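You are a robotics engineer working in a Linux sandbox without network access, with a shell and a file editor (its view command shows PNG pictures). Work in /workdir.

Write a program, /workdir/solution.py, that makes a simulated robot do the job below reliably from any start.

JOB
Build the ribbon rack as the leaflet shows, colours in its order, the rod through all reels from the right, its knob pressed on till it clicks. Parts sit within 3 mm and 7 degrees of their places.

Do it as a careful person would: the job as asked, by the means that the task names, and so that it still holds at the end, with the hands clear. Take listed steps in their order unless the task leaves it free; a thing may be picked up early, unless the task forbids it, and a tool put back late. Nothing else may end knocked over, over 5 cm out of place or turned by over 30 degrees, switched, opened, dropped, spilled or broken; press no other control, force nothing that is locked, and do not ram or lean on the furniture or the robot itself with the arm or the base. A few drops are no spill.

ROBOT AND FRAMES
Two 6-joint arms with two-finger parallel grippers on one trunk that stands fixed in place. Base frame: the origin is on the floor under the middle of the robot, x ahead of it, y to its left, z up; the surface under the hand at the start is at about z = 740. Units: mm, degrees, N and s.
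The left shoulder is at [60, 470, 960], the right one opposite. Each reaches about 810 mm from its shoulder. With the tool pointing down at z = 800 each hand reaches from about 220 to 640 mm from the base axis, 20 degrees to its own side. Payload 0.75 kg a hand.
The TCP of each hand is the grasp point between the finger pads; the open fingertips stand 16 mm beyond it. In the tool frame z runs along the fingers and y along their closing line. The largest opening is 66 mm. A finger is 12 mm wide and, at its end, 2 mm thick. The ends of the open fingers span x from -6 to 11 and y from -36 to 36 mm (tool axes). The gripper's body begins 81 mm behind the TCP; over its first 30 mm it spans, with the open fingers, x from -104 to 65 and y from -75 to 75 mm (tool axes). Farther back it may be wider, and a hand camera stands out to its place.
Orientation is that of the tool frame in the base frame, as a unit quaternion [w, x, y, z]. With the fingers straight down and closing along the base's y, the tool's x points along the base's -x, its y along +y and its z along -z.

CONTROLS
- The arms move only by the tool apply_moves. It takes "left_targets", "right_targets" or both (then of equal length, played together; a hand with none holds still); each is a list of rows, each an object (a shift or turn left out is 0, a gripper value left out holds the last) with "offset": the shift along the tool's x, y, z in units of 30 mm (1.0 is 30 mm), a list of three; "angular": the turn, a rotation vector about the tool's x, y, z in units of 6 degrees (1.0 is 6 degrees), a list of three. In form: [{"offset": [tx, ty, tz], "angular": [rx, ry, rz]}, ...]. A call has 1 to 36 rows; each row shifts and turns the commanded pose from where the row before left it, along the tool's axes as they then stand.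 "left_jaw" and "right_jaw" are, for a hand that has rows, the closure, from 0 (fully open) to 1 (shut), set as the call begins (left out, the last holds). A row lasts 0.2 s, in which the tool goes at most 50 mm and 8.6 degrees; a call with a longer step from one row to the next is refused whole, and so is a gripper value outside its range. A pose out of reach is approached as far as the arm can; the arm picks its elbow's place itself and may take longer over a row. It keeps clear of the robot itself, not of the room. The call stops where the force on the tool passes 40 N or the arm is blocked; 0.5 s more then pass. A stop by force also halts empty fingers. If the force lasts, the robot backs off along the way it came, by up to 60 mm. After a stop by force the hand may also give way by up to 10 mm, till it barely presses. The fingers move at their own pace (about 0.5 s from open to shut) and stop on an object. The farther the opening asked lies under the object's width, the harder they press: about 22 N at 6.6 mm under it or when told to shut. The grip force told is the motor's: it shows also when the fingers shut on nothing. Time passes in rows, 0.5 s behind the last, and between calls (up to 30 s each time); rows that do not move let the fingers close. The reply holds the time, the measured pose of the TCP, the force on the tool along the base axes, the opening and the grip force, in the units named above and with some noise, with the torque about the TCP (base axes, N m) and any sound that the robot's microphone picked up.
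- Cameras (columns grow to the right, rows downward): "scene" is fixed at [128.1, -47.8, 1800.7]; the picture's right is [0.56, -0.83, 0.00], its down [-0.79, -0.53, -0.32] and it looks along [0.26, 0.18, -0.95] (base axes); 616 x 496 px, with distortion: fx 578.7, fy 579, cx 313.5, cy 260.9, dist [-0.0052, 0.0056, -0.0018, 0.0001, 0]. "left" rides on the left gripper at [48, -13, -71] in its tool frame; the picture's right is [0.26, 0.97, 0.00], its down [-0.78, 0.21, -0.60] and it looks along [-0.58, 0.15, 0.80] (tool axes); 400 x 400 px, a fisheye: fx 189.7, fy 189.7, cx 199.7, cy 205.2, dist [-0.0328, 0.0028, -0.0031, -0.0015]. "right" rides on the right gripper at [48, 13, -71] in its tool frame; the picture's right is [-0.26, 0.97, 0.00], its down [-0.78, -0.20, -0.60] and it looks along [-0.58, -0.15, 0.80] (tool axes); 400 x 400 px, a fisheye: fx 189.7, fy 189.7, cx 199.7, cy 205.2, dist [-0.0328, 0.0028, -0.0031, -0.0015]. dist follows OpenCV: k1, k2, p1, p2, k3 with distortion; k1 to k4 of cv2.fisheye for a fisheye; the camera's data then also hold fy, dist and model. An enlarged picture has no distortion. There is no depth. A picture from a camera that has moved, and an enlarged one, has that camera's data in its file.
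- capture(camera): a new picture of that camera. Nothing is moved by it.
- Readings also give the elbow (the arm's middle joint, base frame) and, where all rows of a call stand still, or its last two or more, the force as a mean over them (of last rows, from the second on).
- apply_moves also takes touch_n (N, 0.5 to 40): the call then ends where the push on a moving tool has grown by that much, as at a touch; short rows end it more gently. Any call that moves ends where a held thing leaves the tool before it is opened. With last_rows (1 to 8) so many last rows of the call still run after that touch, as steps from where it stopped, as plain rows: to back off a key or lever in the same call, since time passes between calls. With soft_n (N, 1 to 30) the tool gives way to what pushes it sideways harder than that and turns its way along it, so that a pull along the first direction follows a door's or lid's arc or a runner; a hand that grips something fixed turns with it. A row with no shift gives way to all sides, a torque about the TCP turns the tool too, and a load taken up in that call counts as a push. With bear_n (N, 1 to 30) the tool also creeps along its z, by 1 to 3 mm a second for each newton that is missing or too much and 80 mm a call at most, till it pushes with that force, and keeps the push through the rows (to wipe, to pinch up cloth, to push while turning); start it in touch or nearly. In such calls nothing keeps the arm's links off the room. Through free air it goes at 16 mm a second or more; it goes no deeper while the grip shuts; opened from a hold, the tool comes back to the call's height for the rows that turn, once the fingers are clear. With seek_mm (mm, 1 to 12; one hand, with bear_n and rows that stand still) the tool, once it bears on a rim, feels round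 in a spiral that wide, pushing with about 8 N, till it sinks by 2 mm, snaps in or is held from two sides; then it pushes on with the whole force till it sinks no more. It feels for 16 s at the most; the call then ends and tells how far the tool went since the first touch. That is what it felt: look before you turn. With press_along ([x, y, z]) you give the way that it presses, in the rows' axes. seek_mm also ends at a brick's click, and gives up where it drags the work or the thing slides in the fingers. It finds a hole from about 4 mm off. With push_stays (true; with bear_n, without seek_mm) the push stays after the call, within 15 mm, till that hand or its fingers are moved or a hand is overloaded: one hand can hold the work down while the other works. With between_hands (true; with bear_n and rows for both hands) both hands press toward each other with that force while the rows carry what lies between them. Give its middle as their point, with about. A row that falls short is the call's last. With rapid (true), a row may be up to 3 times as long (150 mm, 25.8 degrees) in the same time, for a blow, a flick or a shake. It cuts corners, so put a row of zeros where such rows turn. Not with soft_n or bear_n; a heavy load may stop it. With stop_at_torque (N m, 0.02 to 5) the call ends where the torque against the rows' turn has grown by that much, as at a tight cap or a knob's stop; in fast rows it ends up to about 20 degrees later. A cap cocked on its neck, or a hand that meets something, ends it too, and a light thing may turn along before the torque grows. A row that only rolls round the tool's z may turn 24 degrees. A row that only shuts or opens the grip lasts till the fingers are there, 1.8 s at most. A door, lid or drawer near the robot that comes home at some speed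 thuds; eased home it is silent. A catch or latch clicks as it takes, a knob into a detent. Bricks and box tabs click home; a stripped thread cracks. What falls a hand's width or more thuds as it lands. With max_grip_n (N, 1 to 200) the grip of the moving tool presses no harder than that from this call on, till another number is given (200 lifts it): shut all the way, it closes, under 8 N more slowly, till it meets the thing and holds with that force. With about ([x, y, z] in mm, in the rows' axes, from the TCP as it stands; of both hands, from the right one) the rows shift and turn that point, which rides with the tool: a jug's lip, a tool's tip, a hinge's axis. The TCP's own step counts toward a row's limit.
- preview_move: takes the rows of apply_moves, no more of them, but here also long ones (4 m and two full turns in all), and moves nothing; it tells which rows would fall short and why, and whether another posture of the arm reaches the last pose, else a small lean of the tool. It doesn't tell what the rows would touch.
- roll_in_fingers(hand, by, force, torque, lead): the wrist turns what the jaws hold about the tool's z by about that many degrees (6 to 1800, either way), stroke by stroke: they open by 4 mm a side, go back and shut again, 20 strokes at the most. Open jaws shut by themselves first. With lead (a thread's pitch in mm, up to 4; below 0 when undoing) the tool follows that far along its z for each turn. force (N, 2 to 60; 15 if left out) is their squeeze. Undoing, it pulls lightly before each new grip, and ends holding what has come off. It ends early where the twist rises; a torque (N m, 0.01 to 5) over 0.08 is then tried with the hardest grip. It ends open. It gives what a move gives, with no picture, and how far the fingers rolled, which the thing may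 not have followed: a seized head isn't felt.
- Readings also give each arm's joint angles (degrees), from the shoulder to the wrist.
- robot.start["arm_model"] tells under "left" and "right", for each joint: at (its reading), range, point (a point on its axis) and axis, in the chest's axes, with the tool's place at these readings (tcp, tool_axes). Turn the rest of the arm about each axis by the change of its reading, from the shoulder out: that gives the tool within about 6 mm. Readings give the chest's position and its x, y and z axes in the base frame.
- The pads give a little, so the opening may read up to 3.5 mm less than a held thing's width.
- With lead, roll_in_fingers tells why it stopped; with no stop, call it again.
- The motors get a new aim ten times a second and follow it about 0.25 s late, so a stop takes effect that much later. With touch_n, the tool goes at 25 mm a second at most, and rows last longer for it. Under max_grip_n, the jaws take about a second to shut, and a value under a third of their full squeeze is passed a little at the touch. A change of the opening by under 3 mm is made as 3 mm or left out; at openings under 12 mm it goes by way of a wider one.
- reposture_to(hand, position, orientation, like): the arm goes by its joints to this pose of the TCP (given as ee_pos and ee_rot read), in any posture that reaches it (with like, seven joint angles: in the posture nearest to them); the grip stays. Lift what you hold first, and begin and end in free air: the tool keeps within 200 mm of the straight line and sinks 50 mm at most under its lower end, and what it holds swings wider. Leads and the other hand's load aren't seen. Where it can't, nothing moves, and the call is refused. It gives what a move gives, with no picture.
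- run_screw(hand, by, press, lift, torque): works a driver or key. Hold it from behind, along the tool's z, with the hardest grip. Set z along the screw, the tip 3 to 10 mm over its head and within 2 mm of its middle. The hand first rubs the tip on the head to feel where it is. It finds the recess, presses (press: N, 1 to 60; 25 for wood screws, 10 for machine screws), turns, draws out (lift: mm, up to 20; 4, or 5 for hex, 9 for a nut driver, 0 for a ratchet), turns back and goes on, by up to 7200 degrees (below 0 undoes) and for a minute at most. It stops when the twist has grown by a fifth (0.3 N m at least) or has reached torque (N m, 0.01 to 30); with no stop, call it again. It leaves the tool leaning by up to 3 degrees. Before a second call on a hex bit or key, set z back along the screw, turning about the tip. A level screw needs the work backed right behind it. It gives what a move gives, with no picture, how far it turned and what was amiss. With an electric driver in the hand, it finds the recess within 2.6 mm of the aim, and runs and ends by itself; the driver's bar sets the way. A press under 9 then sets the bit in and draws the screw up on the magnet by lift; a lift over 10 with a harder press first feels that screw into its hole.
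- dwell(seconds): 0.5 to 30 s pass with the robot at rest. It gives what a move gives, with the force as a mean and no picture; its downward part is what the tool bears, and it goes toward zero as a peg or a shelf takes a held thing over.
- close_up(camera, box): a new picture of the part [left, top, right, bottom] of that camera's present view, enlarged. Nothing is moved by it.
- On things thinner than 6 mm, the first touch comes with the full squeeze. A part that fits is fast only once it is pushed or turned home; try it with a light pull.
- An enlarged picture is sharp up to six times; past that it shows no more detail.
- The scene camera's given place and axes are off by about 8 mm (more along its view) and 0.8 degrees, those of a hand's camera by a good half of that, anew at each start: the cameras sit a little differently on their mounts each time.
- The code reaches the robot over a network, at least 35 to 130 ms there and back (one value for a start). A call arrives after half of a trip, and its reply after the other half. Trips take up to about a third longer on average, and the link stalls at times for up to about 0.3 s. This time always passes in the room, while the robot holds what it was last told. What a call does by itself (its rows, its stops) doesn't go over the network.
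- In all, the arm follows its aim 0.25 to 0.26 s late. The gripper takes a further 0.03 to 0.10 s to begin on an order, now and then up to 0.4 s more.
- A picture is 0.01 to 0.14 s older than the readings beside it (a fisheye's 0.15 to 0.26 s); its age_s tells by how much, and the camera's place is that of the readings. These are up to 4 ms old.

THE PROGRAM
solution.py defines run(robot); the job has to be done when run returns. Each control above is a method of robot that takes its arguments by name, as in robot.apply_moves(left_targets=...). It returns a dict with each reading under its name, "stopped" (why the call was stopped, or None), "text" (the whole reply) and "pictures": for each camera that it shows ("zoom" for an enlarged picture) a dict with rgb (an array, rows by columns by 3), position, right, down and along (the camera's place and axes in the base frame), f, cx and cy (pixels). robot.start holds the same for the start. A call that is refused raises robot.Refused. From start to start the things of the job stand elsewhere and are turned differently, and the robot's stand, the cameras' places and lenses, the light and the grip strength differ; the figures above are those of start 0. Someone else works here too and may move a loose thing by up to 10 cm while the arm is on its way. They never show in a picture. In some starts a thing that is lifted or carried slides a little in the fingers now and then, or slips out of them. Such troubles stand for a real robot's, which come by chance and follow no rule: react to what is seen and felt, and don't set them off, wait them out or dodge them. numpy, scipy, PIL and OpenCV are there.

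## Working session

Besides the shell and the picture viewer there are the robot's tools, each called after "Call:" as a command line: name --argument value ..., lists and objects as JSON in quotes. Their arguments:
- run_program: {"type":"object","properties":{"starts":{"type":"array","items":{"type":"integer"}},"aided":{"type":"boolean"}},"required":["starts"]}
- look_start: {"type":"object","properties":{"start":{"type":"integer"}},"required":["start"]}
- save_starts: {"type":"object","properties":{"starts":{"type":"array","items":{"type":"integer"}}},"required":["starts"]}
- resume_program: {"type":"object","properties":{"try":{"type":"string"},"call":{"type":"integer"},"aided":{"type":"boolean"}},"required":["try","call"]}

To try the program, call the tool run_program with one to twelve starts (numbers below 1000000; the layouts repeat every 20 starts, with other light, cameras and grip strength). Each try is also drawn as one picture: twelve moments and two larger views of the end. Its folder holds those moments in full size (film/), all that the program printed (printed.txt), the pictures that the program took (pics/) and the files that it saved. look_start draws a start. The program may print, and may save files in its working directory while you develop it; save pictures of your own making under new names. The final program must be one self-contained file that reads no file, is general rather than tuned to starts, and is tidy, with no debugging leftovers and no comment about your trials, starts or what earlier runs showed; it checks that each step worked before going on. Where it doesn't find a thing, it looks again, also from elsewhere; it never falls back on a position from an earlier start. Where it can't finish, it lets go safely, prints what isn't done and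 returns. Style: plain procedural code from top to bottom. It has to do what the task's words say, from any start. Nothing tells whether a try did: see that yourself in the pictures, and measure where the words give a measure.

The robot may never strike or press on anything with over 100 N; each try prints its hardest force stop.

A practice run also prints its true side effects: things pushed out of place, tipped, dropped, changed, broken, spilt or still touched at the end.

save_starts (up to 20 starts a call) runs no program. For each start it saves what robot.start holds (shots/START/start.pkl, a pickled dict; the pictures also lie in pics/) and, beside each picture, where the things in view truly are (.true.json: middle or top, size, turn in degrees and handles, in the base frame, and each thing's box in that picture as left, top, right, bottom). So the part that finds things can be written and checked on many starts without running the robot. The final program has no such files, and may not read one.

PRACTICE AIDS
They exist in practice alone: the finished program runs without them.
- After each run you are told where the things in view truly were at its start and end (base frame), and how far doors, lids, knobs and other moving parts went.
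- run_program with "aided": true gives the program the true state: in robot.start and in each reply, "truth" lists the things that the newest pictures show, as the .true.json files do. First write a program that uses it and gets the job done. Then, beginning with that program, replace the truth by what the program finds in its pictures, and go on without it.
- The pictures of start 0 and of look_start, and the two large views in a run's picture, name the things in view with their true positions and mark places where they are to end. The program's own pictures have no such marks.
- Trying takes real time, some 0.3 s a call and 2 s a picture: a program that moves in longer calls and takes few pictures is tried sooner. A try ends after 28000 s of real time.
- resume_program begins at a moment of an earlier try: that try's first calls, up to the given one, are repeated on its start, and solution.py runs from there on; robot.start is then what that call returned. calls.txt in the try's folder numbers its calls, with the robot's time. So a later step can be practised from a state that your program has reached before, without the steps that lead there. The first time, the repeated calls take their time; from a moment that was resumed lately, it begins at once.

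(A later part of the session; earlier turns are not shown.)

```bash
cd /workdir/dev; cat src/move.py src/grip.py
```

```text
# ---------------------------------------------------------------- moving
# The joints sag under their load and stick until the command leads them by their friction, so
# each command carries that lead.

class Trouble(Exception):
    """A step did not go as planned."""


def lead_of(hand, q):
    """The lead (radians) that each joint needs against its load, and against its friction."""
    T, points, axes = chain(hand, q)
    weights = [(2, (points[1] + points[2]) / 2, 7.8), (4, (points[2] + points[3]) / 2, 7.8),
               (6, points[3] + 80 * T[:3, 2], 6.9)]
    load = sum(np.sum(np.cross(at - points, -EZ * newtons) * axes, axis=1) * (np.arange(6) < last)
               for last, at, newtons in weights) / 1000
    sag = -load * [0, 0.162, 0.14, 0.8, 0.45, 0]
    friction = np.array([0.06, 0.1, 0.1, 0.16, 0.16, 0.16]) + np.abs(load) * [0, 0.095, 0.11, 0, 0, 0]
    return np.radians(sag), np.radians(friction)


def reading_for(w, hand, T):
    """The joint readings at which the tool truly has the pose T."""
    return joints_for(hand, T @ inv(w["value"][hand]))[0] - w["value"][hand + " joints"]


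def room_at(hand, T):
    """How many mm of reach are left at a tool pose; below 0 where it is out of reach."""
    q, left = joints_for(hand, T)
    inside = np.degrees(np.minimum(q - JOINT_RANGE[:, 0], JOINT_RANGE[:, 1] - q)) - [6, 4, 8, 8, 6, 12]
    return min(left - 3, 3 * inside[[0, 1, 3, 4, 5]].min(), 3 * (np.degrees(q[4]) - 15), 3 * (168 - np.degrees(q[2])))


def rows_through(w, hand, aims):
    rows = []
    for T in aims:
        d = six(inv(w["aim"][hand]) @ T)
        n = int(max(np.linalg.norm(d[:3]) / 48, np.degrees(np.linalg.norm(d[3:])) / 8.3)) + 1
        start = w["aim"][hand]
        for k in range(1, n + 1):
            step = six(inv(w["aim"][hand]) @ start @ small(d * k / n))
            rows.append({"offset": (step[:3] / 30).tolist(), "angular": (np.degrees(step[3:]) / 6).tolist()})
            w["aim"][hand] = w["aim"][hand] @ small(step)
    return rows


def anchor(w, hand):
    """Commands the pose that the hand has, so that the commanded pose is known again."""
    q = w["joints"][hand] + lead_of(hand, w["joints"][hand])[0]
    T = chain(hand, q)[0]
    try:
        take_reply(w, w["robot"].reposture_to(hand=hand, position=T[:3, 3].tolist(), orientation=to_quat(T[:3, :3]),
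                                              like=w["reply"][hand + "_joint angles"]))
    except w["robot"].Refused:
        T = w["read"][hand]
    w["aim"][hand] = T


def command(w, joints, **options):
    """Plays lists of commanded joint angles, one list for each hand that moves."""
    rows = {hand: rows_through(w, hand, [chain(hand, q)[0] for q in qs]) for hand, qs in joints.items()}
    count = max(len(r) for r in rows.values())
    for first in range(0, count, 36):
        targets = {hand + "_targets": (r + [{"offset": [0, 0, 0]}] * count)[first:min(first + 36, count)]
                   for hand, r in rows.items()}
        take_reply(w, w["robot"].apply_moves(**targets, **options))
        why = w["reply"]["stopped"]
        if why:
            for hand in joints:
                anchor(w, hand)
            raise Trouble(why)


def commanded(w, hand):
    return joints_for(hand, w["aim"][hand])[0]


def led(w, hand, path):
    """Commands that take the joints along a path of readings."""
    last, result = w["joints"][hand], []
    sag, friction = lead_of(hand, last)
    strain = np.clip((commanded(w, hand) - last - sag) / friction, -1, 1)
    for q in path:
        sag, friction = lead_of(hand, q)
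        strain = np.clip(strain + (q - last) / np.radians(0.06), -1, 1)
        result.append(q + sag + strain * friction)
        last = q
    return result


def glide(hand, start, goal, stride):
    """Tool poses from one to another. In a wide swing the wrist goes straight and its joints turn evenly."""
    qa, qb = joints_for(hand, start)[0], joints_for(hand, goal)[0]
    twist = rotvec(start[:3, :3].T @ goal[:3, :3])
    swing = max(np.abs(qb - qa)[3:].max(), np.linalg.norm(twist))
    n = int(max(np.linalg.norm(goal[:3, 3] - start[:3, 3]) / stride, np.degrees(swing) / 7.5)) + 1
    poses = []
    for s in np.arange(1, n + 1) / n:
        T = pose(start[:3, 3] + s * (goal[:3, 3] - start[:3, 3]), start[:3, :3] @ rot(s * twist))
        if swing > 0.8:
            T[:3, :3] = chain(hand, qa + s * (qb - qa))[0][:3, :3]
            T[:2, 3] += HAND * (T[:2, 2] - start[:2, 2] - s * (goal[:2, 2] - start[:2, 2]))
        poses.append(T)
    return poses


def track(hand, start, goals, stride):
    """Tool poses, one a row, through the goals, with a pause at each."""
    poses = []
    for goal in goals:
        poses += glide(hand, poses[-1] if poses else start, goal, stride) + [goal]
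    return poses


def jaw_option(hand, width):
    return {} if width is None else {hand + "_jaw": float(np.clip(1 - width / 66, 0, 1))}


def follow(w, hand, poses, width=None):
    if min(room_at(hand, T) for T in poses) < min(-2, room_at(hand, where(w, hand))):
        raise Trouble("a place is out of the %s hand's reach" % hand)
    command(w, {hand: led(w, hand, [reading_for(w, hand, T) for T in poses])}, **jaw_option(hand, width))


def move(w, hand, goals, speed=60.0, width=None):
    follow(w, hand, track(hand, where(w, hand), goals, 0.2 * speed), width)


def set_jaw(w, hand, width):
    command(w, {hand: [commanded(w, hand)] * 4}, **jaw_option(hand, width))


def raised(T, mm):
    return shift(z=mm) @ T


def drawn_in(hand, T):
    """The pose, moved level towards the shoulder as far as its reach asks for."""
    inward = unit((SHOULDER[hand] - T[:3, 3] + HAND * T[:3, 2]) * [1, 1, 0])
    while -150 < joints_for(hand, T)[1] < 8:
        T = pose(2 * inward) @ T
    return T


def lifted(hand, T, mm):
    """The pose raised by so many mm, or by as many as the arm allows."""
    poses = (drawn_in(hand, raised(T, z)) for z in np.linspace(mm, 0, 12))
    return next((U for U in poses if room_at(hand, U) > 0), T)


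def travel(w, hand, goal, width=None, margin=16.0):
    """Goes to a pose in free air, no higher than the things on the way ask for."""
    start, others = where(w, hand), in_the_way(w, hand)
    wide = max(opening(w, hand), width or 0)

    def free(T):
        bodies = load_of(w, hand, T, wide)
        return min(gap(bodies, others, margin), over_table(bodies))

    limits, best = (free(start) - 1.5, free(goal) - 1.5), (-np.inf, None)
    for rise in (0, 12, 25, 40, 55, 70, 90, 115, 145):
        level = max(start[2, 3], goal[2, 3]) + rise
        vias = [lifted(hand, T, level - T[2, 3]) for T in (start, goal)]
        poses = track(hand, start, [T for T, end in zip(vias, (start, goal)) if T[2, 3] > end[2, 3] + 1] + [goal], 30)
        worst = min(room_at(hand, T) for T in poses) - min(0, room_at(hand, start))
        for a, b in zip([start] + poses, poses):
            for T in glide(hand, a, b, 10):
                need = min(limit + 0.5 * np.linalg.norm(T[:2, 3] - end[:2, 3]) for limit, end in zip(limits, (start, goal)))
                worst = min(worst, free(T) - min(need, margin - 1))
            if worst < best[0]:
                break
        if worst > best[0]:
            best = (worst, poses)
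        if worst >= 0:
            break
    if best[0] < -8:
        raise Trouble("the %s hand has no free way" % hand)
    follow(w, hand, best[1], width)


def miss(w, hand, goal, point):
    """How far a point of the tool is from where it is at the goal (mm), and the turn left (radians)."""
    here = where(w, hand)
    return apply(goal, point) - apply(here, point), rotvec(goal[:3, :3] @ here[:3, :3].T)


def settle(w, hand, goal, frame, limits, point=PINCH, degrees=1.2, tries=8):
    """Works a point of the tool to within limits (mm along a frame's axes) of its goal, in small steps
    of as few joints as will do. The wrist, which moves in jumps, is left alone while it can be."""
    scale = frame[:3, :3].T / np.array(limits, float)[:, None]
    for left in range(tries, -1, -1):
        off, twist = miss(w, hand, goal, point)
        turned = np.degrees(np.linalg.norm(twist)) > degrees
        if np.abs(scale @ off).max() < 1 and not turned:
            return True
        if not left:
            return False
        q = w["joints"][hand]
        T, points, axes = chain(hand, q)
        levers = np.cross(axes, apply(T, point) - points)
        step = np.zeros(6)
        if turned:
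            step = reading_for(w, hand, goal) - q
            step[np.abs(step) < np.radians([0.04, 0.1, 0.1, 0.25, 0.25, 0.25])] = 0
        else:
            for group in ([0], [2], [0, 2], [1], [0, 1], [1, 2], [0, 1, 2]):
                A = scale @ levers[group].T
                amounts = np.linalg.solve(A.T @ A + 2e3 * np.eye(len(group)), A.T @ scale @ off)
                if np.abs(scale @ off - A @ amounts).max() < 0.7 or len(group) == 3:
                    step[group] = amounts
                    break
        sag, friction = lead_of(hand, q)
        aim, way = commanded(w, hand), np.sign(step)
        strain = np.maximum(way * (aim - q - sag), 0.7 * friction)
        command(w, {hand: [np.where(way != 0, q + sag + way * strain + 0.75 * step, aim)] * 2})


# ---------------------------------------------------------------- gripping
# A grip is the tool's pose in the frame of a thing. A span is the thing's thickness between the
# fingers, and how far they open to take it.

SPANS = {"base": (42, 58), "end": (9, 25), "divider": (4, 20), "reel": (55, 66), "rod": (24, 42), "knob": (24, 44),
         "bar": (12, 25)}
EDGEWISE = {"end": (7.5, 14.5), "divider": (60, 66)}
SHAFT = (8, 22)
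GRIP_SLIP = spread_of([0.8, 0.2, 0.8], [0.6, 2.5, 0.6])
ROLLS = [turn(EX, a) for a in range(0, 360, 10)]
FLIPS = [shift(), turn(EZ, 180)]
SYMMETRY = {"end": [shift()], "divider": FLIPS, "rod": ROLLS, "knob": ROLLS,
            "reel": [F @ R for F in FLIPS for R in ROLLS], "bar": [F @ R for F in FLIPS for R in ROLLS[::9]]}


def tool_turn(yaw, tilt):
    """The tool pointing down and then tipped towards yaw; the camera is on the side it is tipped away from."""
    return turn(EZ, yaw) @ turn(EY, 180 - tilt)


def grip_at(point, yaw, tilt):
    return shift(*point) @ tool_turn(yaw, tilt) @ shift(*-PINCH)


def span(name, grip):
    kind = kind_of(name)
    if kind == "rod" and apply(grip, PINCH)[0] < -12:
        return SHAFT
    return EDGEWISE[kind] if kind in EDGEWISE and abs(grip[0, 1]) < 0.7 else SPANS[kind]


def above(T, mm):
    """A tool pose backed off from what lies between its fingers, as nearly upwards as they allow."""
    up = EZ - T[2, 1] * T[:3, 1]
    return pose(mm * unit(up - (1 - np.linalg.norm(up)) * T[:3, 2])) @ T


def lost(w, name):
    """Notes that a thing has to be looked for, and returns the trouble to raise."""
    forget(w, name)
    w["lost"].append(name)
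    return Trouble("the %s is not where it was" % name)


def look(w, hand, points, names, margin=0.08):
    """Takes a picture of some points and tells which of the things named it shows."""
    view = snap(w, hand, points, margin)
    return [observe(w, hand, view, name) for name in names]


def expect(w, hand, points, names, margin=0.08):
    """Takes a picture that has to show the last thing named. Else the first that it lacks is lost."""
    seen = look(w, hand, points, names, margin)
    if not seen[-1]:
        raise lost(w, names[seen.index(False)])


def blocking(w, hand, T):
    """The share of the table that an arm hides from the scene camera."""
    joints = np.vstack([chain(hand, joints_for(hand, T)[0])[1][1:4], T[:3, 3]])
    eye = where(w, "scene camera")[:3, 3]
    arm, rays = np.linspace(joints[:-1], joints[1:], 6).reshape(-1, 3) - eye, WORKTOP[::37] - eye
    return np.mean(np.linalg.norm(np.cross(rays[:, None], arm), axis=2).min(axis=1) < 75 * np.linalg.norm(rays, axis=1))


def park(w, hand):
    """Takes a hand out of the way, unless it holds the rod."""
    outer, inner = (shift(x, y * SIDE[hand], 1060) @ tool_turn(yaw * SIDE[hand], 0) for x, y, yaw in ((215, 530, 20), (110, 270, -70)))
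    goal = inner if blocking(w, hand, inner) < blocking(w, hand, outer) - 0.12 else outer
    if held(w, hand) != "rod" and np.linalg.norm((where(w, hand) - goal)[:3, 3]) > 60:
        travel(w, hand, goal, None if held(w, hand) else 66)


def stand_clear(w):
    for hand in SIDE:
        park(w, hand)


def viewpoints(w, hand, point, distance=125, also=()):
    """Free tool poses from which a hand's camera sees a point, the plainest postures first."""
    others = in_the_way(w, hand) + list(also)
    poses = [shift(*point) @ tool_turn(yaw, tilt) @ shift(-15, 0, -distance)
             for yaw in range(-180, 180, 20) for tilt in (-20, 0, 20, 40)]
    poses = [T for T in poses if min(room_at(hand, T), room_at(hand, raised(T, 30))) > 8 and gap(load_of(w, hand, T, 66), others) >= 30]
    return sorted(poses, key=lambda T: np.abs(joints_for(hand, T)[0] - [0, 0, 0, 0, 1.2, 0])[3:].sum())


def watch(w, hand, point, direction, also=(), distances=(135, 170)):
    """Takes a hand's camera to where it sees a point most nearly along a direction."""
    poses = [T for distance in distances for T in viewpoints(w, hand, point, distance, also)]
    if not poses:
        raise Trouble("the %s hand has no place to look from" % hand)
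    travel(w, hand, max(poses, key=lambda T: unit(point - apply(T, w["mount"][hand][:3, 3])) @ unit(direction)), 66)


def calibrate(w, hand):
    """Learns a hand's errors from its own fingers and from a large thing seen in several postures."""
    if not look(w, hand, apply(where(w, hand), box_corners((0, 10), (-36, 36), (-15, 16))), [hand])[0]:
        raise Trouble("the %s camera does not show the fingers" % hand)
    for name in ("base", "stand", "rest", "cradle"):
        poses, used = viewpoints(w, hand, where(w, name)[:3, 3] + 15 * EZ) if name in w["things"] else [], []
        if len(poses) > 5:
            break
    else:
        raise Trouble("the %s hand has nothing to take its bearings from" % hand)
    for _ in range(4):
        wrists = [joints_for(hand, T)[0][3:] * [1.5, 2, 0.7] for T in poses]
        k = int(np.argmax([min((np.linalg.norm(q - u) for u in used), default=0) for q in wrists]))
        travel(w, hand, poses[k], 66, margin=30)
        used.append(wrists[k])
        expect(w, hand, corners_of(w, name), [name], 0.12)
    w["calibrated"].append(hand)


def ready(w, hand):
    """Gets the other hand out of the way. Tells whether this hand's errors were learnt before; if not, learns them."""
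    park(w, other_hand(hand))
    if hand in w["calibrated"]:
        return True
    calibrate(w, hand)
    return False


def firm(w, hand, thickness):
    return max(1.0, thickness - 6) < opening(w, hand) < thickness + 4


def check_grip(w, hand):
    name = held(w, hand)
    if name and not firm(w, hand, span(name, inv(w["value"][name]))[0]):
        hang(w, name, None, where(w, name), spread_of(5, 5))
        lost(w, name)
        raise Trouble("the %s has slipped out of the fingers" % name)


def slip_of(w, name):
    """How a thing may shift between the fingers, in the thing's own frame."""
    A = seen_from(shift(*-PINCH) @ w["value"][name])
    return A @ GRIP_SLIP @ A.T


def see_held(w, camera, view, name):
    """Finds how a thing now sits in the fingers."""
    for size, least in ((0.5, 0.35 if kind_of(name) == "divider" else 0.45), (8, 0.35), (40, 0.4)):
        loosen(w, name, size * slip_of(w, name))
        if observe(w, camera, view, name, least):
            return
    raise Trouble("the camera does not show the %s in the fingers" % name)


def grasp(w, hand, name, grip, limits=(1.5, 1.2, 1.5), twin=np.eye(4)):
    """Closes a hand on a thing. The twin is the turn, one that leaves the thing looking the same,
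    in whose frame the grip is given."""
    thickness, width = span(name, grip)
    names = [w["parent"][name], name] if w["parent"][name] else [name]
    travel(w, hand, above(where(w, name) @ twin @ grip, 45), width)
    expect(w, hand, corners_of(w, name), names, 0.2)
    move(w, hand, [above(where(w, name) @ twin @ grip, mm) for mm in (33, 0)])
    look(w, hand, corners_of(w, name), names, 0.2)
    settle(w, hand, where(w, name) @ twin @ grip, where(w, hand), limits)
    set_jaw(w, hand, 0)
    if not firm(w, hand, thickness):
        raise lost(w, name)
    hang(w, name, hand, between(w, hand, name) @ twin, spread_of(0.5, 0.5))


def release(w, hand, parent=None):
    name = held(w, hand)
    width = span(name, inv(w["value"][name]))[1]
    hang(w, name, parent, between(w, parent, name), spread_of(1.5, 1.5))
    set_jaw(w, hand, width)


def jostle(w, name, mm=1.0, degrees=0.6):
    """Allows for a thing having slid on the table."""
    loosen(w, name, upright_spread(where(w, name), mm, 0.02, 0.01, degrees))


def carrying(w, hand, T):
    """The tool pose at which the thing in a hand has the pose T."""
    return T @ inv(w["value"][held(w, hand)])


def ease(hand, T, width, others):
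    """How well a hand gets to a pose among other things: 23 at best, below 0 where it is cramped."""
    if T[2, 2] > -0.45:
        return -1000.0
    room = min(room_at(hand, T), room_at(hand, above(T, 45)))
    if room < 0:
        return room - 100
    bodies = gripper(T, width)
    return min(room / 2, 8) + 3 * min(gap(bodies, others, 5), over_table(bodies[:4]) + 2, over_table(bodies[4:]) - 1) - 2 * abs(T[2, 1])


def easiest(hand, name, T, grip, others):
    """The ease of a grip on a thing at the pose T, and the twin that gives it."""
    width = span(name, grip)[1]
    return max(((ease(hand, T @ S @ grip, width, others), S) for S in SYMMETRY[kind_of(name)]), key=lambda option: option[0])
```

```bash
cd /workdir/dev; cat src/find.py src/handle.py
```

```text
# ---------------------------------------------------------------- finding things
# A colour is its brightness and its two colour differences, each against the table's, and how far
# its brightness may stray.

COLOURS = {"pink": (0.08, 0.35, 0.06, 0.35), "wood": (-0.25, 0.21, 0.3, 0.4), "gold": (-0.2, 0.22, 0.42, 0.4),
           "brown": (-0.55, 0.31, 0.25, 0.3), "black": (-0.85, 0.02, 0, 0.35), "white": (0.3, 0.015, 0.04, 0.17),
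           "grey": (0, 0, 0, 0.3), "red": (-0.4, 1.1, 0.3, 0.4), "yellow": (-0.05, 0.19, 0.77, 0.4),
           "green": (-0.34, -0.54, 0.11, 0.4), "blue": (-0.34, -0.33, -0.5, 0.4), "purple": (-0.23, 0.39, -0.31, 0.4)}
RIBBONS = ["red", "yellow", "green", "blue", "purple"]
COLOURS_OF = {"leaflet": ["white"], "base": ["pink"], "knob": ["black"], "bar": ["brown"], "rod": ["gold"], "reel": RIBBONS}
BACKGROUND = np.array([(x, y, TABLE) for x in range(550, 900, 10) for y in range(-300, 400, 10)])
STABLE = {"end": [shift(), turn(EY, 90), turn(EY, -90), turn(EX, 90), turn(EX, -90), turn(EX, 180)],
          "divider": [shift(), turn(EY, 90), turn(EX, 90)], "reel": [shift(), turn(EY, 90)],
          "knob": [turn(EY, 90), turn(EY, -90), shift()], "rod": [turn(EY, -2.6)]}


def stable_lies(kind, step):
    """The ways in which a thing can lie on a level surface, with its middle at the origin."""
    yaws = np.arange(-130, -50, step) if kind == "leaflet" else np.arange(0, 360, step)
    return [turn(EZ, yaw) @ lie @ pose(-BODIES[kind]["centre"]) for lie in STABLE.get(kind, [shift()]) for yaw in yaws]


def tumbled_lies(kind, step):
    """The ways in which a fallen part can lean on other things."""
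    most = 20 if kind in ("rod", "bar") else 88
    return [turn(EZ, yaw) @ turn(EY, pitch) @ turn(EX, roll) @ pose(-BODIES[kind]["centre"])
            for pitch in np.arange(-most if kind in ("end", "knob", "rod") else 0, most, step)
            for yaw in np.arange(0, 360, step / np.cos(np.radians(pitch)))
            for roll in (np.arange(0, 360, step) if kind in ("end", "divider") else [0])]


def against_table(view, back):
    """A picture's colours, taken against the table's."""
    pixels = project(view, apply(back, WORKTOP[::7]))
    seen = sample(view["layers"], pixels[in_picture(view, pixels)][None])[0]
    return view["layers"] - np.median(seen[seen[:, 0] >= np.percentile(seen[:, 0], 40)], axis=0)


def likeness(layers, colours):
    """How much each pixel looks like one of the colours, from 0 to 1."""
    misfits = []
    for light, a, b, stray in (COLOURS[colour] for colour in colours):
        hue = 0.06 + 0.25 * np.hypot(a, b)
        misfits.append(np.sum(((layers - [light, a, b]) / [stray, hue, hue]) ** 2, axis=-1))
    return cv2.GaussianBlur((1 / (1 + np.min(misfits, axis=0) ** 2)).astype(np.float32), (0, 0), 1)


def relief(w):
    """How high the known things stand over each spot of the worktop."""
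    top = np.zeros(len(WORKTOP))
    for name in set(w["things"]) - {"leaflet", *(held(w, hand) for hand in SIDE)}:
        back = inv(where(w, name))
        for planes, _, _ in shape_of(name)["solids"]:
            rate = planes[:, :3] @ back[:3, 2]
            rate[np.abs(rate) < 1e-6] = 1e-6
            levels = -(apply(back, WORKTOP) @ planes[:, :3].T + planes[:, 3]) / rate
            high, low = levels[:, rate > 0].min(axis=1), levels[:, rate < 0].max(axis=1)
            top = np.where(high > low, np.maximum(top, high), top)
    return top.reshape(WORKTOP_CELLS)


def map_at(chart, points):
    """The values that a map of the worktop has under some points."""
    cells = np.rint((points[..., :2] - WORKTOP[0, :2]) / 5).astype(int)
    return chart[np.clip(cells[..., 0], 0, chart.shape[0] - 1), np.clip(cells[..., 1], 0, chart.shape[1] - 1)]


def unexplained(w, camera, view):
    """Which pixels show nothing that is known already, and the edges that nothing known accounts for."""
    back, clear = inv(where(w, camera + " camera")), np.ones(view["light"].shape, np.float32)
    hands = [load_of(w, hand, where(w, hand))[:len(FINGERS) if hand == camera else None] for hand in SIDE]
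    for body, T in standing(w) + hands[0] + hands[1]:
        seen = apply(back @ T, body["skin"])
        seen = seen[seen[:, 2] > 0.3 * np.linalg.norm(seen, axis=1)]
        if len(seen) > 2:
            cv2.fillConvexPoly(clear, cv2.convexHull(project(view, seen).astype(np.int32)), 0)
    known = np.zeros((8,) + clear.shape, np.uint8)
    for name in w["things"]:
        T = back @ where(w, name)
        points, tangents, _ = visible_edges(view, shape_of(name), T, screens(w, camera, name))
        pixels, normals, _ = linearise(view, T, points, tangents)
        for k in (-1, 0, 1):
            known[(direction_bins(normals) + k) % 8, *np.rint(pixels[:, ::-1].T).astype(int)] = 1
    return clear, edge_maps(view, 5, [1 - cv2.dilate(layer, np.ones((5, 5), np.uint8)) for layer in known])


def probes(view, shape, T, count=48):
    """Points on the edges that a shape at T shows (with their directions in the picture), just inside
    its outline, and just outside."""
    eye = inv(T)[:3, 3]
    points, tangents, _ = outline(shape, eye)
    some = np.random.default_rng(0).permutation(len(points))[:8 * count]
    some = some[~hidden(points[some], eye, shape["solids"])]
    points, tangents = points[some], tangents[some]
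    aside = np.cross(points - eye, tangents)
    aside *= np.resize([1, -1, 1.7, -1.7, 2.6, -2.6], len(aside))[:, None] / (np.linalg.norm(aside, axis=1, keepdims=True) + 1e-9)
    inner, outer = points + 3.5 * aside, points + 5.5 * aside
    inner = inner[hidden(2 * inner - eye, eye, shape["solids"], 0)]
    outer = outer[~hidden(2 * outer - eye, eye, shape["solids"], 4)]
    normals = linearise(view, T, points[:count], tangents[:count])[1]
    return points[:count], direction_bins(normals), inner[:count], outer[:count]


def mean_under(view, seen, image, *layer):
    """The mean of an image under each row of points (camera frame)."""
    pixels = project(view, seen)
    inside = in_picture(view, pixels, 0)
    columns, rows = np.rint(np.moveaxis(pixels, 2, 0) * inside).astype(int)
    return (image[(*layer, rows, columns)] * inside).sum(axis=1) / np.maximum(inside.sum(axis=1), 0.7 * seen.shape[1] + 1)


def likely_poses(view, back, shape, skin, lies, spots, heights, shade, clear, edges):
    """The poses, each a lie set down over a spot, in which a shape best covers its colour and lies on edges."""
    if not len(spots):
        return []
    rise = -apply(lies[0], skin)[:, 2].min() + map_at(heights, spots)
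    filling, around = shade * (0.6 + 0.4 * clear), shade * clear
    spots = spots[mean_under(view, apply(back, spots + np.outer(rise, EZ))[:, None], cv2.dilate(cv2.blur(filling, (5, 5)), np.ones((9, 9)))) > 0.2]
    found, tiles = [], np.unique(spots[:, :2] // 200, axis=0, return_inverse=True)[1].ravel()
    for tile in np.unique(tiles):
        for lie in lies:
            near, feet = spots[tiles == tile], apply(lie, skin)
            near[:, 2] += (map_at(heights, near[:, None] + feet) - feet[:, 2]).max(axis=1)
            on, bins, inner, outer = probes(view, shape, back @ pose(near.mean(axis=0)) @ lie)
            on, inner, outer = (apply(back, near)[:, None] + apply(lie, p) @ back[:3, :3].T for p in (on, inner, outer))
            score = (mean_under(view, inner, filling) - 0.8 * mean_under(view, outer, around)) * (0.2 + mean_under(view, on, edges, bins))
            found += [(score[k], pose(near[k]) @ lie) for k in np.argsort(-score)[:2]]
    return found


def overhang(heights, body, T):
    """How far the middle of a body lies beyond all the points that bear it (mm, up to 30)."""
    points = apply(T, body["skin"])
    bearing = points[points[:, 2] - TABLE - map_at(cv2.dilate(heights, np.ones((3, 3))), points) < 5]
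    return max(0, ((bearing - apply(T, body["centre"]))[:, :2] @ ring(0, 0, 0, 1, 16)[:, 1:].T).min(axis=0, initial=30).max())


def best_pose(w, camera, view, name, parent, options, shape=None, aside=np.inf, doubt=lambda T: 0):
    """Tries a thing in several poses, each with its spread, and keeps the one that the picture shows best."""
    merits = []
    for T, spread in options:
        hang(w, name, parent, T, spread)
        fit = match(w, camera, view, name, shape, aside)
        merits.append(fit["match"] - 0.003 * np.linalg.slogdet(spread)[1] - doubt(where(w, camera + " camera") @ fit["pose"])
                      if fit else -np.inf)
    hang(w, name, parent, *options[int(np.argmax(merits))])


def sight(w, camera, name, shape, colours, was):
    """Seeks a thing in a wide picture and checks the likeliest places, and the pose that it last had,
    in enlarged ones. Returns the picture that showed it."""
    kind, body = kind_of(name), body_of(name)
    ground = BACKGROUND if kind == "leaflet" else WORKTOP
    view = snap(w, camera, np.vstack([WORKTOP, ground + body["half"][2] * 2 * EZ]), 0)
    for other in ("stand", "base", "rest"):
        if other in w["things"]:
            observe(w, camera, view, other, 0.45)
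    back, heights, size = inv(where(w, camera + " camera")), relief(w), np.clip(np.linalg.norm(body["half"]), 33, 150)
    scene, step = (heights, likeness(against_table(view, back), colours), *unexplained(w, camera, view)), 650 / size
    skin = np.unique(np.vstack([shape["corners"], body["skin"][::5]]).round(1), axis=0) if name in SEAT else body["skin"][:8]
    options = [(score + 0.03, T, True) for score, T in likely_poses(view, back, shape, skin, stable_lies(kind, step), ground, *scene)]
    loose = name in SEAT
    if loose:
        spots = ground[map_at(cv2.dilate(heights, np.ones((int(size / 2.5),) * 2)), ground) > 0]
        if was is not None:
            spots = spots[np.linalg.norm((spots - apply(was, body["centre"]))[:, :2], axis=1) < 130]
            options += [(0.35, was, False)]
        options += [(score, T, False) for score, T in likely_poses(view, back, shape, skin, tumbled_lies(kind, 1.2 * step), spots, *scene)]
    options = sorted((option for option in options if option[0] > 0.2), key=lambda option: -option[0])[:400]
    flip = pose(body["centre"]) @ turn(EZ, 180) @ pose(-body["centre"])
    for _ in range(4):
        if not options:
            break
        middle, tries = apply(options[0][1], body["centre"]), []
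        here = [np.linalg.norm(apply(T, body["centre"]) - middle) < max(45, 0.6 * size) for _, T, _ in options]
        for (_, T, stable), near in zip(options, here):
            apart = min((np.abs(apply(T, skin) - apply(U, skin)).max() for U, _ in tries), default=np.inf)
            if near and len(tries) < (20 if loose else 8) and apart > max(9, 0.2 * size):
                level = stable and name != "leaflet" and (over_table([(body, T)]) < 1 or name == "bar")
                tries += [(U, upright_spread(U, 60, *((0.3, 0.1) if level else (6, 1 if stable else 7)), 0.6 * step, body["centre"]))
                          for U in (T, T @ flip)[:1 if name == "leaflet" else 2]]
        options = [option for option, near in zip(options, here) if not near]
        margin = 0.02 if camera == "scene" else 0.1
        zoom = snap(w, camera, np.vstack([apply(T, shape["corners"]) for T, _ in tries]), margin)
        best_pose(w, camera, zoom, name, None, tries, shape, 8, lambda T: 0.006 * loose * overhang(heights, body, T))
        if observe(w, camera, zoom, name, 0.45, shape, 8) and not any(
                np.linalg.norm(middle_of(w, other) - middle_of(w, name)) < 8 for other in w["things"] if other != name):
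            zoom = snap(w, camera, apply(where(w, name), shape["corners"]), margin)
            if observe(w, camera, zoom, name, 0.45, shape):
                return zoom
        forget(w, name)
    return None


def cameras(w, near, direction):
    """The scene camera, and then the free hands' cameras as they are taken over the table."""
    stand_clear(w)
    yield "scene"
    points = [np.array([x, y, TABLE]) for x in (290, 440) for y in (-330, -110, 110, 330)]
    for point in [near] + sorted(points, key=lambda point: np.linalg.norm(point - near)):
        hand = "left" if point[1] > -20 else "right"
        if not held(w, hand) and viewpoints(w, hand, point, 210):
            park(w, other_hand(hand))
            watch(w, hand, point, direction, distances=(210,))
            yield hand


def confirm(w, name):
    """Looks at a fallen part from up to three sides. Tells whether it is there in two pictures."""
    point = middle_of(w, name)
    hand = max(SIDE, key=lambda hand: len(viewpoints(w, hand, point, 170)) * (not held(w, hand)))
    ready(w, hand)
    around = [other for other in ("stand", "base", "cradle", "rest") if np.linalg.norm(middle_of(w, other) - point) < 170]
    seen = []
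    for yaw in yaw_of(where(w, name)) + np.array([45, 225, 135]):
        if seen.count(True) < 2 and seen.count(False) < 2:
            watch(w, hand, point, tool_turn(yaw, 38)[:3, 2])
            seen.append(look(w, hand, corners_of(w, name), around + [name], 0.25)[-1])
    return seen.count(True) == 2


def find(w, name):
    """Looks for a thing, with all that stands on it, until a camera shows it. Returns that camera and its picture."""
    load = [other for other in w["parent"] if w["parent"][other] == name]
    shape = joined([(shape_of(name), np.zeros(3))] + [(shape_of(other), w["value"][other][:3, 3]) for other in load])
    colours = [c for other in [name] + load for c in w["colour"].get(other) or COLOURS_OF.get(kind_of(other), ["wood"])]
    was = where(w, name) if name in w["value"] else None
    near = np.array([370, 0, TABLE] if was is None else [*middle_of(w, name)[:2], TABLE])
    forget(w, name)
    for camera in cameras(w, near, [1 if name == "leaflet" else 0.2, 0, -1]):
        view = sight(w, camera, name, shape, colours, was)
        if view and (was is None or name not in SEAT or confirm(w, name)):
            w["things"] += load
            return camera, view
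        forget(w, name)
    raise Trouble("no camera shows the " + name)


def ribbons_at(w, camera, view, patches):
    """The ribbon colour of each of five patches of points in the room."""
    back = inv(where(w, camera + " camera"))
    hues = [sample(view["layers"], project(view, apply(back, patch))[None])[0, :, 1:] for patch in patches]
    fits = np.array([[np.mean(hue @ unit(COLOURS[colour][1:3]) > 0.85 * np.linalg.norm(hue, axis=1) + 0.02)
                      for colour in RIBBONS] for hue in hues])
    order = linear_sum_assignment(-fits)[1]
    if fits[np.arange(5), order].min() < 0.2:
        raise Trouble("the ribbons' colours cannot be made out")
    return [RIBBONS[k] for k in order]


def map_table(w):
    """Maps how far each spot lies inside what is surely table: what looks like it, and what lies between the things."""
    view, back = snap(w, "scene", WORKTOP, 0), inv(where(w, "scene camera"))
    bare = mean_under(view, apply(back, WORKTOP)[:, None], likeness(against_table(view, back), ["grey"])) > 0.3
    fence = ConvexHull(np.vstack([corners_of(w, name)[:, :2] for name in w["things"]])).equations
    table = bare | ((WORKTOP[:, :2] @ fence[:, :2].T + fence[:, 2]).max(axis=1) < 0)
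    table = cv2.morphologyEx(table.reshape(WORKTOP_CELLS).astype(np.uint8), cv2.MORPH_CLOSE, np.ones((5, 5), np.uint8))
    w["table"] = 5 * cv2.distanceTransform(np.pad(table, 1), cv2.DIST_L2, 3)[1:-1, 1:-1]


def survey(w):
    """Finds all the things, and reads the order of the colours from the leaflet's view from above."""
    w["things"] = []
    camera, view = find(w, "leaflet")
    stripes = [[on_leaflet(66 + 18.4 * k + dx, up) for dx in (-2, 0, 2) for up in range(40, 62, 3)] for k in range(5)]
    order = ribbons_at(w, camera, view, apply(where(w, "leaflet"), stripes))
    in_slot, on_rails = spread_of([0.3, 0.7, 0.1], [0.1, 0.4, 0.3]), spread_of([1.5, 0.4, 0.3], [0.01, 0.5, 1])
    for name, x in zip(("end 0", "divider 3", "divider 2", "divider 1", "divider 0", "end 1"), range(-100, 101, 40)):
        believe(w, name, shift(x, 0, 6), in_slot, "stand")
    places = [shift(x, 0, 38) for x in range(-108, 109, 54)]
    for name, T in zip(REELS, places):
        believe(w, name, T, on_rails, "cradle")
    believe(w, "rod", shift(70, 30, 20), spread_of([3, 2, 0.3], [0.01, 0.2, 1.5]), "rest")
    find(w, "base")
    camera, view = find(w, "stand")
    for name in ("end 0", "end 1"):
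        best_pose(w, camera, view, name, "stand", [(w["value"][name] @ turn(EZ, a), in_slot) for a in (0, 180)])
    camera, view = find(w, "cradle")
    bands = [apply(where(w, "cradle") @ T, ring(0, 0, 0, 27.5, 48)[6:19]) for T in places]
    for colour, T in zip(ribbons_at(w, camera, view, bands), places):
        hang(w, REELS[order.index(colour)], "cradle", T, on_rails)
    w["colour"] = {name: [colour] for name, colour in zip(REELS, order)}
    camera, view = find(w, "rest")
    observe(w, camera, view, "rod")
    find(w, "bar")
    find(w, "knob")
    map_table(w)


# ---------------------------------------------------------------- shifting loose parts about

GRIPS = {"end": [grip_at((0, 0, 66), 90, tilt) for tilt in (22, 28, 34, 16, 40)],
         "divider": [grip_at((0, 0, 62), 90, tilt) for tilt in (22, 28, 34, 16, 40)],
         "reel": [grip_at((0, 0, 1), 0, tilt) for tilt in (8, 14, 0, -8)],
         "reel 0": [grip_at((3, 0, 1), 0, tilt) for tilt in (-5, 0, 5, 10)],
         "reel 4": [grip_at((-3, 0, 1), 0, tilt) for tilt in (15, 20, 10)],
         "rod": [grip_at((9, 0, 0), 180, tilt) for tilt in (25, 15, 35)],
         "knob": [turn(EY, -90) @ grip_at((0, 0, 2), 0, tilt) for tilt in (42, 38, 34, 55, 62)],
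         "bar": [grip_at((0, 0, 2.5), 0, tilt) for tilt in (15, 25, 5, 35)]}


def fitting_grips(name):
    """The hand that fits a part, and the grips that it can do that with, the best first."""
    return "right" if name in ("rod", "bar") else "left", GRIPS.get(name) or GRIPS[kind_of(name)]


def any_grips(kind):
    """All the ways to hold a part: plates by the rim, or edgewise with the fingertips level with their far face."""
    if kind in EDGEWISE:
        centre, half = BODIES[kind]["centre"], BODIES[kind]["half"]
        rim = [shift(*centre + (half - 14) * turn(EX, a)[:3, 2]) @ turn(EX, a) @ grip_at((0, 0, 0), yaw, 0)
               for a in range(0, 360, 15) for yaw in (90, -90)]
        y, z = (-42.25, 72.3) if kind == "end" else (0, 44)
        return rim + [grip_at((side * (half[0] - 7.4 * np.cos(np.radians(tilt - 45))), y, z), 90 - 90 * way * side, way * tilt)
                      for tilt in (45, 52, 38, 70, 90) for side in (1, -1) for way in (1, -1)]
    tilts = sorted(np.arange(-180, 180, 7.5) if kind in ("reel", "knob") else (-30, -10, 10, 30), key=lambda tilt: abs(tilt - 15))
    return [grip_at((x, 0, 0), yaw, tilt) @ shift(z=-2.5 * (kind == "bar"))
            for x in {"rod": (-45, 9, -80, -120), "bar": (0, 35, 70)}.get(kind, [0]) for tilt in tilts for yaw in (0, 180)]


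def free_places(w, name, others):
    """Poses in which a part can lie on free spots of the table, the roomiest and nearest first."""
    body, middle = body_of(name), middle_of(w, name)
    spots = WORKTOP[np.all(WORKTOP[:, :2] % 20 == 0, axis=1) & (map_at(w["table"], WORKTOP) > 20)]
    reach = ARM_REACH - np.min([np.linalg.norm(spots + HAND * EZ - shoulder, axis=1) for shoulder in SHOULDER.values()], axis=0)
    room = np.array([gap([(BODIES["knob"], pose(spot))], others, 70) for spot in spots])
    spots, places = spots[np.argsort(0.06 * np.linalg.norm(spots - middle, axis=1) - np.minimum(room, 2 * reach))], []
    for _ in range(14):
        for spot in spots[:1]:
            places += [raised(pose(spot) @ lie, -apply(lie, body["skin"])[:, 2].min()) for lie in stable_lies(kind_of(name), 30)]
            spots = spots[np.linalg.norm(spots - spot, axis=1) > 65]
    return [T for T in places if map_at(w["table"], apply(T, body["skin"])).min() > 0 and gap([(body, T)], others, 15) > 12]


def plan_shift(w, name, others, handy):
    """The first of the fewest moves, each a grip and a place, after which a part lies handy."""
    holder, places = w["parent"][name], free_places(w, name, others)
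    holds = [(hand, grip) for grip in any_grips(kind_of(name)) for hand in SIDE if held(w, hand) in (None, name)]
    if holder in SIDE:
        queue = [(holder, inv(w["value"][name]), None, None)]
    else:
        around = standing(w, (name,))
        options = [(*easiest(hand, name, where(w, name), grip, around), hand, grip) for hand, grip in holds]
        queue = [(hand, grip, twin, None) for score, twin, hand, grip in sorted(options, key=lambda o: -round(o[0] / 3)) if score > 0]
    for hand, grip, twin, first in queue:
        width = span(name, grip)[1]
        reached = [ease(hand, T @ grip, width, others) > 12 for T in places]
        for T in (T for T, ok in zip(places, reached) if ok):
            move_on = first or (hand, grip, twin, T)
            if handy(T):
                return move_on
            usable = [ease(h, T @ g, span(name, g)[1], others) > 12 for h, g in holds]
            queue += [(*hold, None, move_on) for hold, ok in zip(holds, usable) if ok]
            holds = [hold for hold, ok in zip(holds, usable) if not ok]
        places = [T for T, ok in zip(places, reached) if not ok]
    raise Trouble("no hand can lay the %s where it is handy" % name)


def put_down(w, hand, T):
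    name = held(w, hand)
    travel(w, hand, raised(carrying(w, hand, T), 25))
    check_grip(w, hand)
    see_held(w, hand, snap(w, hand, corners_of(w, name), 0.1), name)
    move(w, hand, [raised(carrying(w, hand, T), 7)], 30)
    settle(w, hand, raised(carrying(w, hand, T), 7), shift(), (4, 4, 3), degrees=1)
    move(w, hand, [raised(carrying(w, hand, T), -1.5)], 20)
    release(w, hand)
    hang(w, name, None, T, upright_spread(T, 3, 0.3, 0.1, 2))
    move(w, hand, [above(where(w, hand), 45)])
    expect(w, hand, corners_of(w, name), [name], 0.15)


def shift_part(w, name, taken=()):
    """Puts a part down elsewhere or another way up, on its way to lying handy for the hand that fits it."""
    fitter, grips = fitting_grips(name)
    others = standing(w, (name,)) + list(taken)
    hand, grip, twin, T = plan_shift(w, name, others, lambda T: any(easiest(fitter, name, T, g, others)[0] > 15 for g in grips))
    if held(w, hand) != name:
        ready(w, hand)
        grasp(w, hand, name, grip, (1.5, 0.8, 0.8), twin)
        move(w, hand, [raised(where(w, hand), 30)], 40)
    put_down(w, hand, T)
```

```bash
cd /workdir/dev; cat src/site.py src/main.py
```

```text
# ---------------------------------------------------------------- a place to build in

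RACK_WORK = {
    "left": [grip_at((80, 0, 120), 90, 33), grip_at((-80, 0, 120), 90, 33), grip_at((-110, ROD_Y, 80), 180, -50)] + [
        shift(x, ROD_Y, 122) @ turn(EX, 15) @ grip_at((0, 0, 0), 0, tilt) for x, tilt in ((62, 15), (0, 10), (-62, 0))],
    "right": [grip_at((95, ROD_Y, 80), 180, 25), grip_at((300, ROD_Y, 80), 180, 25), grip_at((0, NOTCH_Y, 120), 180, 20)]}


def flat_pose(x, y, yaw):
    return shift(x, y, TABLE) @ turn(EZ, yaw)


def choose_site(w):
    """A pose for the base where both hands can work on it, clear of the small parts if that can be had."""
    now = where(w, "base")
    grid = np.array([(now[0, 3], now[1, 3], yaw_of(now))] + [
        (x, y, yaw) for x in range(290, 500, 10) for y in range(-140, 150, 10) for yaw in range(-135, -65, 5)])
    c, s = np.cos(np.radians(grid[:, 2:])), np.sin(np.radians(grid[:, 2:]))

    def placed(points):
        points = np.asarray(points, float)
        return np.stack([grid[:, :1] + c * points[:, 0] - s * points[:, 1],
                         grid[:, 1:2] + s * points[:, 0] + c * points[:, 1], TABLE + points[:, 2] + 0 * c], axis=2)

    def distance(name, xs, ys):
        points = apply(where(w, name), body_of(name)["skin"][::3])
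        dx, dy = points[:, 0] - grid[:, :1], points[:, 1] - grid[:, 1:2]
        x, y = c * dx + s * dy, c * dy - s * dx
        return np.maximum(np.maximum(xs[0] - x, x - xs[1]), np.maximum(ys[0] - y, y - ys[1])).min(axis=1)

    room = np.min([ARM_REACH - np.linalg.norm(placed([apply(T, -HAND * EZ) for T in poses]) - SHOULDER[hand], axis=2).max(axis=1)
                   for hand, poses in RACK_WORK.items()], axis=0)
    free = np.min([distance(name, (-100, 100), (-58, 58)) for name in ("stand", "cradle", "rest", "rod", "leaflet")], axis=0)
    loose = {name: distance(name, (-100, 100), (-58, 58)) < 20 for name in ("knob", "bar")}
    inside = map_at(w["table"], placed(level_frame((-100, 100), (-58, 58), 0))).min(axis=1)
    lever = np.abs((grid[:, :2] - SHOULDER["left"][:2]) * np.hstack([s, -c])).sum(axis=1)
    score = np.minimum(free, 30) - 5 * np.maximum(14 - free, 0) - 10 * loose["knob"] - 14 * loose["bar"]
    score -= 30 * (inside == 0) + 0.15 * np.maximum(lever - 480, 0) + 0.01 * np.linalg.norm(grid[:, :2] - now[:2, 3], axis=1)
    score[0] += 10 + 10 * loose["knob"][0] + 14 * loose["bar"][0]
    worth, best = lambda room: np.minimum(room, 28) - 3 * np.maximum(12 - room, 0), (-np.inf, None)
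    for k in np.argsort(-score - worth(room)):
        if score[k] + worth(room[k]) < best[0]:
            break
        work = [(hand, flat_pose(*grid[k]) @ T) for hand, poses in RACK_WORK.items() for T in poses]
        left = min(room_at(hand, T) for hand, T in work)
        if left > 0 and score[k] + worth(left) > best[0] and all(gap(gripper(T, 42), ROBOT, 11) > 10 for _, T in work):
            best = (score[k] + worth(left), k)
    if best[1] is None:
        raise Trouble("there is no place for the base")
    return flat_pose(*grid[best[1]])


def remaining(T, site):
    return np.linalg.norm(T[:2, 3] - site[:2, 3]) + abs(wrap(yaw_of(T) - yaw_of(site)))


def base_way(w, hand, grip, site, others):
    """The poses through which a grip slides the base as near to its site as it can."""
    now = where(w, "base")
    start, end = np.array([*now[:2, 3], yaw_of(now)]), np.array([*site[:2, 3], yaw_of(site)])
    end[2] = start[2] + wrap(end[2] - start[2])
    spins = (0, -360 * np.sign(end[2] - start[2])) if abs(end[2] - start[2]) > 120 else (0,)
    asides = sorted(((dx, dy) for dx in (0, -30, 30, -60, 60) for dy in (0, -35, 35, -70, -105)), key=np.linalg.norm)
    ways = [[end]] + [[(*end[:2] + aside, start[2]), (*end[:2] + aside, end[2] + spin), end + (0, 0, spin)]
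                      for aside in asides for spin in spins]
    near, best = min(12, gap([(BODIES["base"], now)], others) - 1), [now]
    for way in ways:
        stops, poses = np.array([start] + way), []
        for a, b in zip(stops, stops[1:]):
            n = int(max(np.linalg.norm(b[:2] - a[:2]) / 10, abs(b[2] - a[2]) / 5)) + 1
            poses += [flat_pose(*(a + (b - a) * k / n)) for k in range(1, n + 1)]
        for k, T in enumerate(poses):
            if room_at(hand, T @ grip) < 4 or gap([(BODIES["base"], T)] + gripper(T @ grip, 42), others, 13) < near:
                break
            if remaining(T, site) < remaining(best[-1], site):
                best = poses[:k + 1]
        if remaining(best[-1], site) < 1:
            break
    return best


def plan_base_move(w, site, but=()):
    """How far from the site the base is left, the hand, its grip across a pair of ribs, and the way."""
    now, others, plans = where(w, "base"), standing(w, ("base",) + but), []
    for x in (0, 31, -31, 62, -62):
        for tilt in (10, 20, 0, -10, 30, -20, 38, -30):
            for hand in SIDE:
                for yaw in (0, 180):
                    height = BASE_TOP + 5.2 * abs(np.sin(np.radians(tilt)))
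                    grip = shift(x, ROD_Y, height) @ tool_turn(yaw, tilt) @ shift(-PINCH[0], 0, -16)
                    if min(room_at(hand, raised(now @ grip, z)) for z in (0, 45)) > 8 and gap(gripper(now @ grip, 58), others) > 10:
                        poses = base_way(w, hand, grip, site, others)
                        plans.append((remaining(poses[-1], site), hand, grip, poses))
                        if plans[-1][0] < 1:
                            return plans[-1]
        if len(plans) > 5:
            break
    return min(plans, key=lambda plan: plan[0], default=(np.inf, None, None, None))


def slide_base(w, hand, grip, poses):
    """The base is too heavy to be carried far out, so the hand only takes some of its weight."""
    grasp(w, hand, "base", raised(grip, -0.5), (3, 2, 1))
    grip = inv(w["value"]["base"])
    follow(w, hand, [raised(T, 8) @ grip for T in [where(w, "base")] + poses + poses[-1:]])
    check_grip(w, hand)
    move(w, hand, [poses[-1] @ grip], 30)
    release(w, hand)
    T = where(w, "base")
    T = flat_pose(*T[:2, 3], yaw_of(T))
    hang(w, "base", None, T, upright_spread(T, 4, 0.3, 0.1, 3))
    move(w, hand, [lifted(hand, where(w, hand), 70)], 100, 66)
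    expect(w, hand, corners_of(w, "base"), ["base"], 0.12)


def lay_base(w):
    """Brings the base to where both hands reach it, with its front towards the robot."""
    for _ in range(10):
        site = choose_site(w)
        far = remaining(where(w, "base"), site)
        if far < 9:
            return
        left, hand, grip, poses = plan_base_move(w, site)
        if left > max(far / 3, 10):
            left, hand, grip, poses = plan_base_move(w, site, ("knob", "bar"))
        if left > far - 5:
            print("No hand can bring the base to a better place.")
            return
        swept = [(BODIES["base"], T) for T in poses[::3] + [poses[-1], site]]
        in_way = [name for name in SEAT if w["parent"][name] in SIDE]
        in_way += [name for name in ("knob", "bar") if gap([(body_of(name), where(w, name))], swept) < 10]
        if in_way:
            shift_part(w, in_way[0], swept)
        elif ready(w, hand):
            slide_base(w, hand, grip, poses)
    raise Trouble("the base did not get to its place")


# ---------------------------------------------------------------- the job

def back_off(w, hand):
    """Frees a hand from whatever it was doing when a step failed."""
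    anchor(w, hand)
    check_grip(w, hand)
    name = held(w, hand)
    if name == "base":
        release(w, hand)
        lost(w, name)
    elif name == "rod" and threaded(w):
        if rod_tip(w)[0] > -88:
            pull_rod(w)
        else:
            release(w, hand, "base")
    elif name == "knob" and np.linalg.norm((between(w, "base", name) - SEAT[name])[:3, 3]) < 20:
        move(w, hand, [carrying(w, hand, where(w, name) @ shift(-22))], 20)
    if where(w, hand)[2, 3] < TABLE + 140:
        goal = drawn_in(hand, above(where(w, hand), 50))
        move(w, hand, [goal if room_at(hand, goal) > 0 else lifted(hand, where(w, hand), 50)], 40,
             None if held(w, hand) else opening(w, hand) + 10)


def regroup(w):
    """Backs both hands off and finds what is lost. A base that is still empty may be put right again."""
    for hand in SIDE:
        back_off(w, hand)
    while w["lost"]:
        find(w, w["lost"][0])
        w["lost"].pop(0)
    if "table" in w and "base" not in w["parent"].values():
        lay_base(w)


def lay_aside(w, hand):
    if held(w, hand):
        put_down(w, hand, plan_shift(w, held(w, hand), standing(w), lambda T: True)[3])


STEPS = ([("finding the parts", survey), ("laying the base", lay_base)]
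         + [("setting in the " + name, seat_plate, name) for name in ("end 1", "end 0", *("divider %d" % k for k in range(4)))]
         + [("setting in the " + name, seat_reel, name) for name in REELS]
         + [("threading the rod", thread_rod, "rod"), ("pressing the knob on", press_knob, "knob"),
            ("centring the rod", centre_rod), ("laying the bar", lay_bar, "bar"), ("taking the hands away", stand_clear)])


def run(robot):
    w, steps = new_world(robot), list(STEPS)
    for _ in range(20):
        try:
            regroup(w)
            while steps:
                _, step, *names = steps[0]
                step(w, *names)
                steps.pop(0)
            print("The rack is built.")
            return
        except (Trouble, robot.Refused) as trouble:
            print("Trouble while %s: %s" % (steps[0][0], trouble))
    for hand in SIDE:
        for action in (back_off, lay_aside, park):
            try:
                action(w, hand)
            except (Trouble, robot.Refused) as trouble:
                print("Trouble while letting go:", trouble)
    print("Not done: " + ", ".join(step[0] for step in steps) + ".")
```

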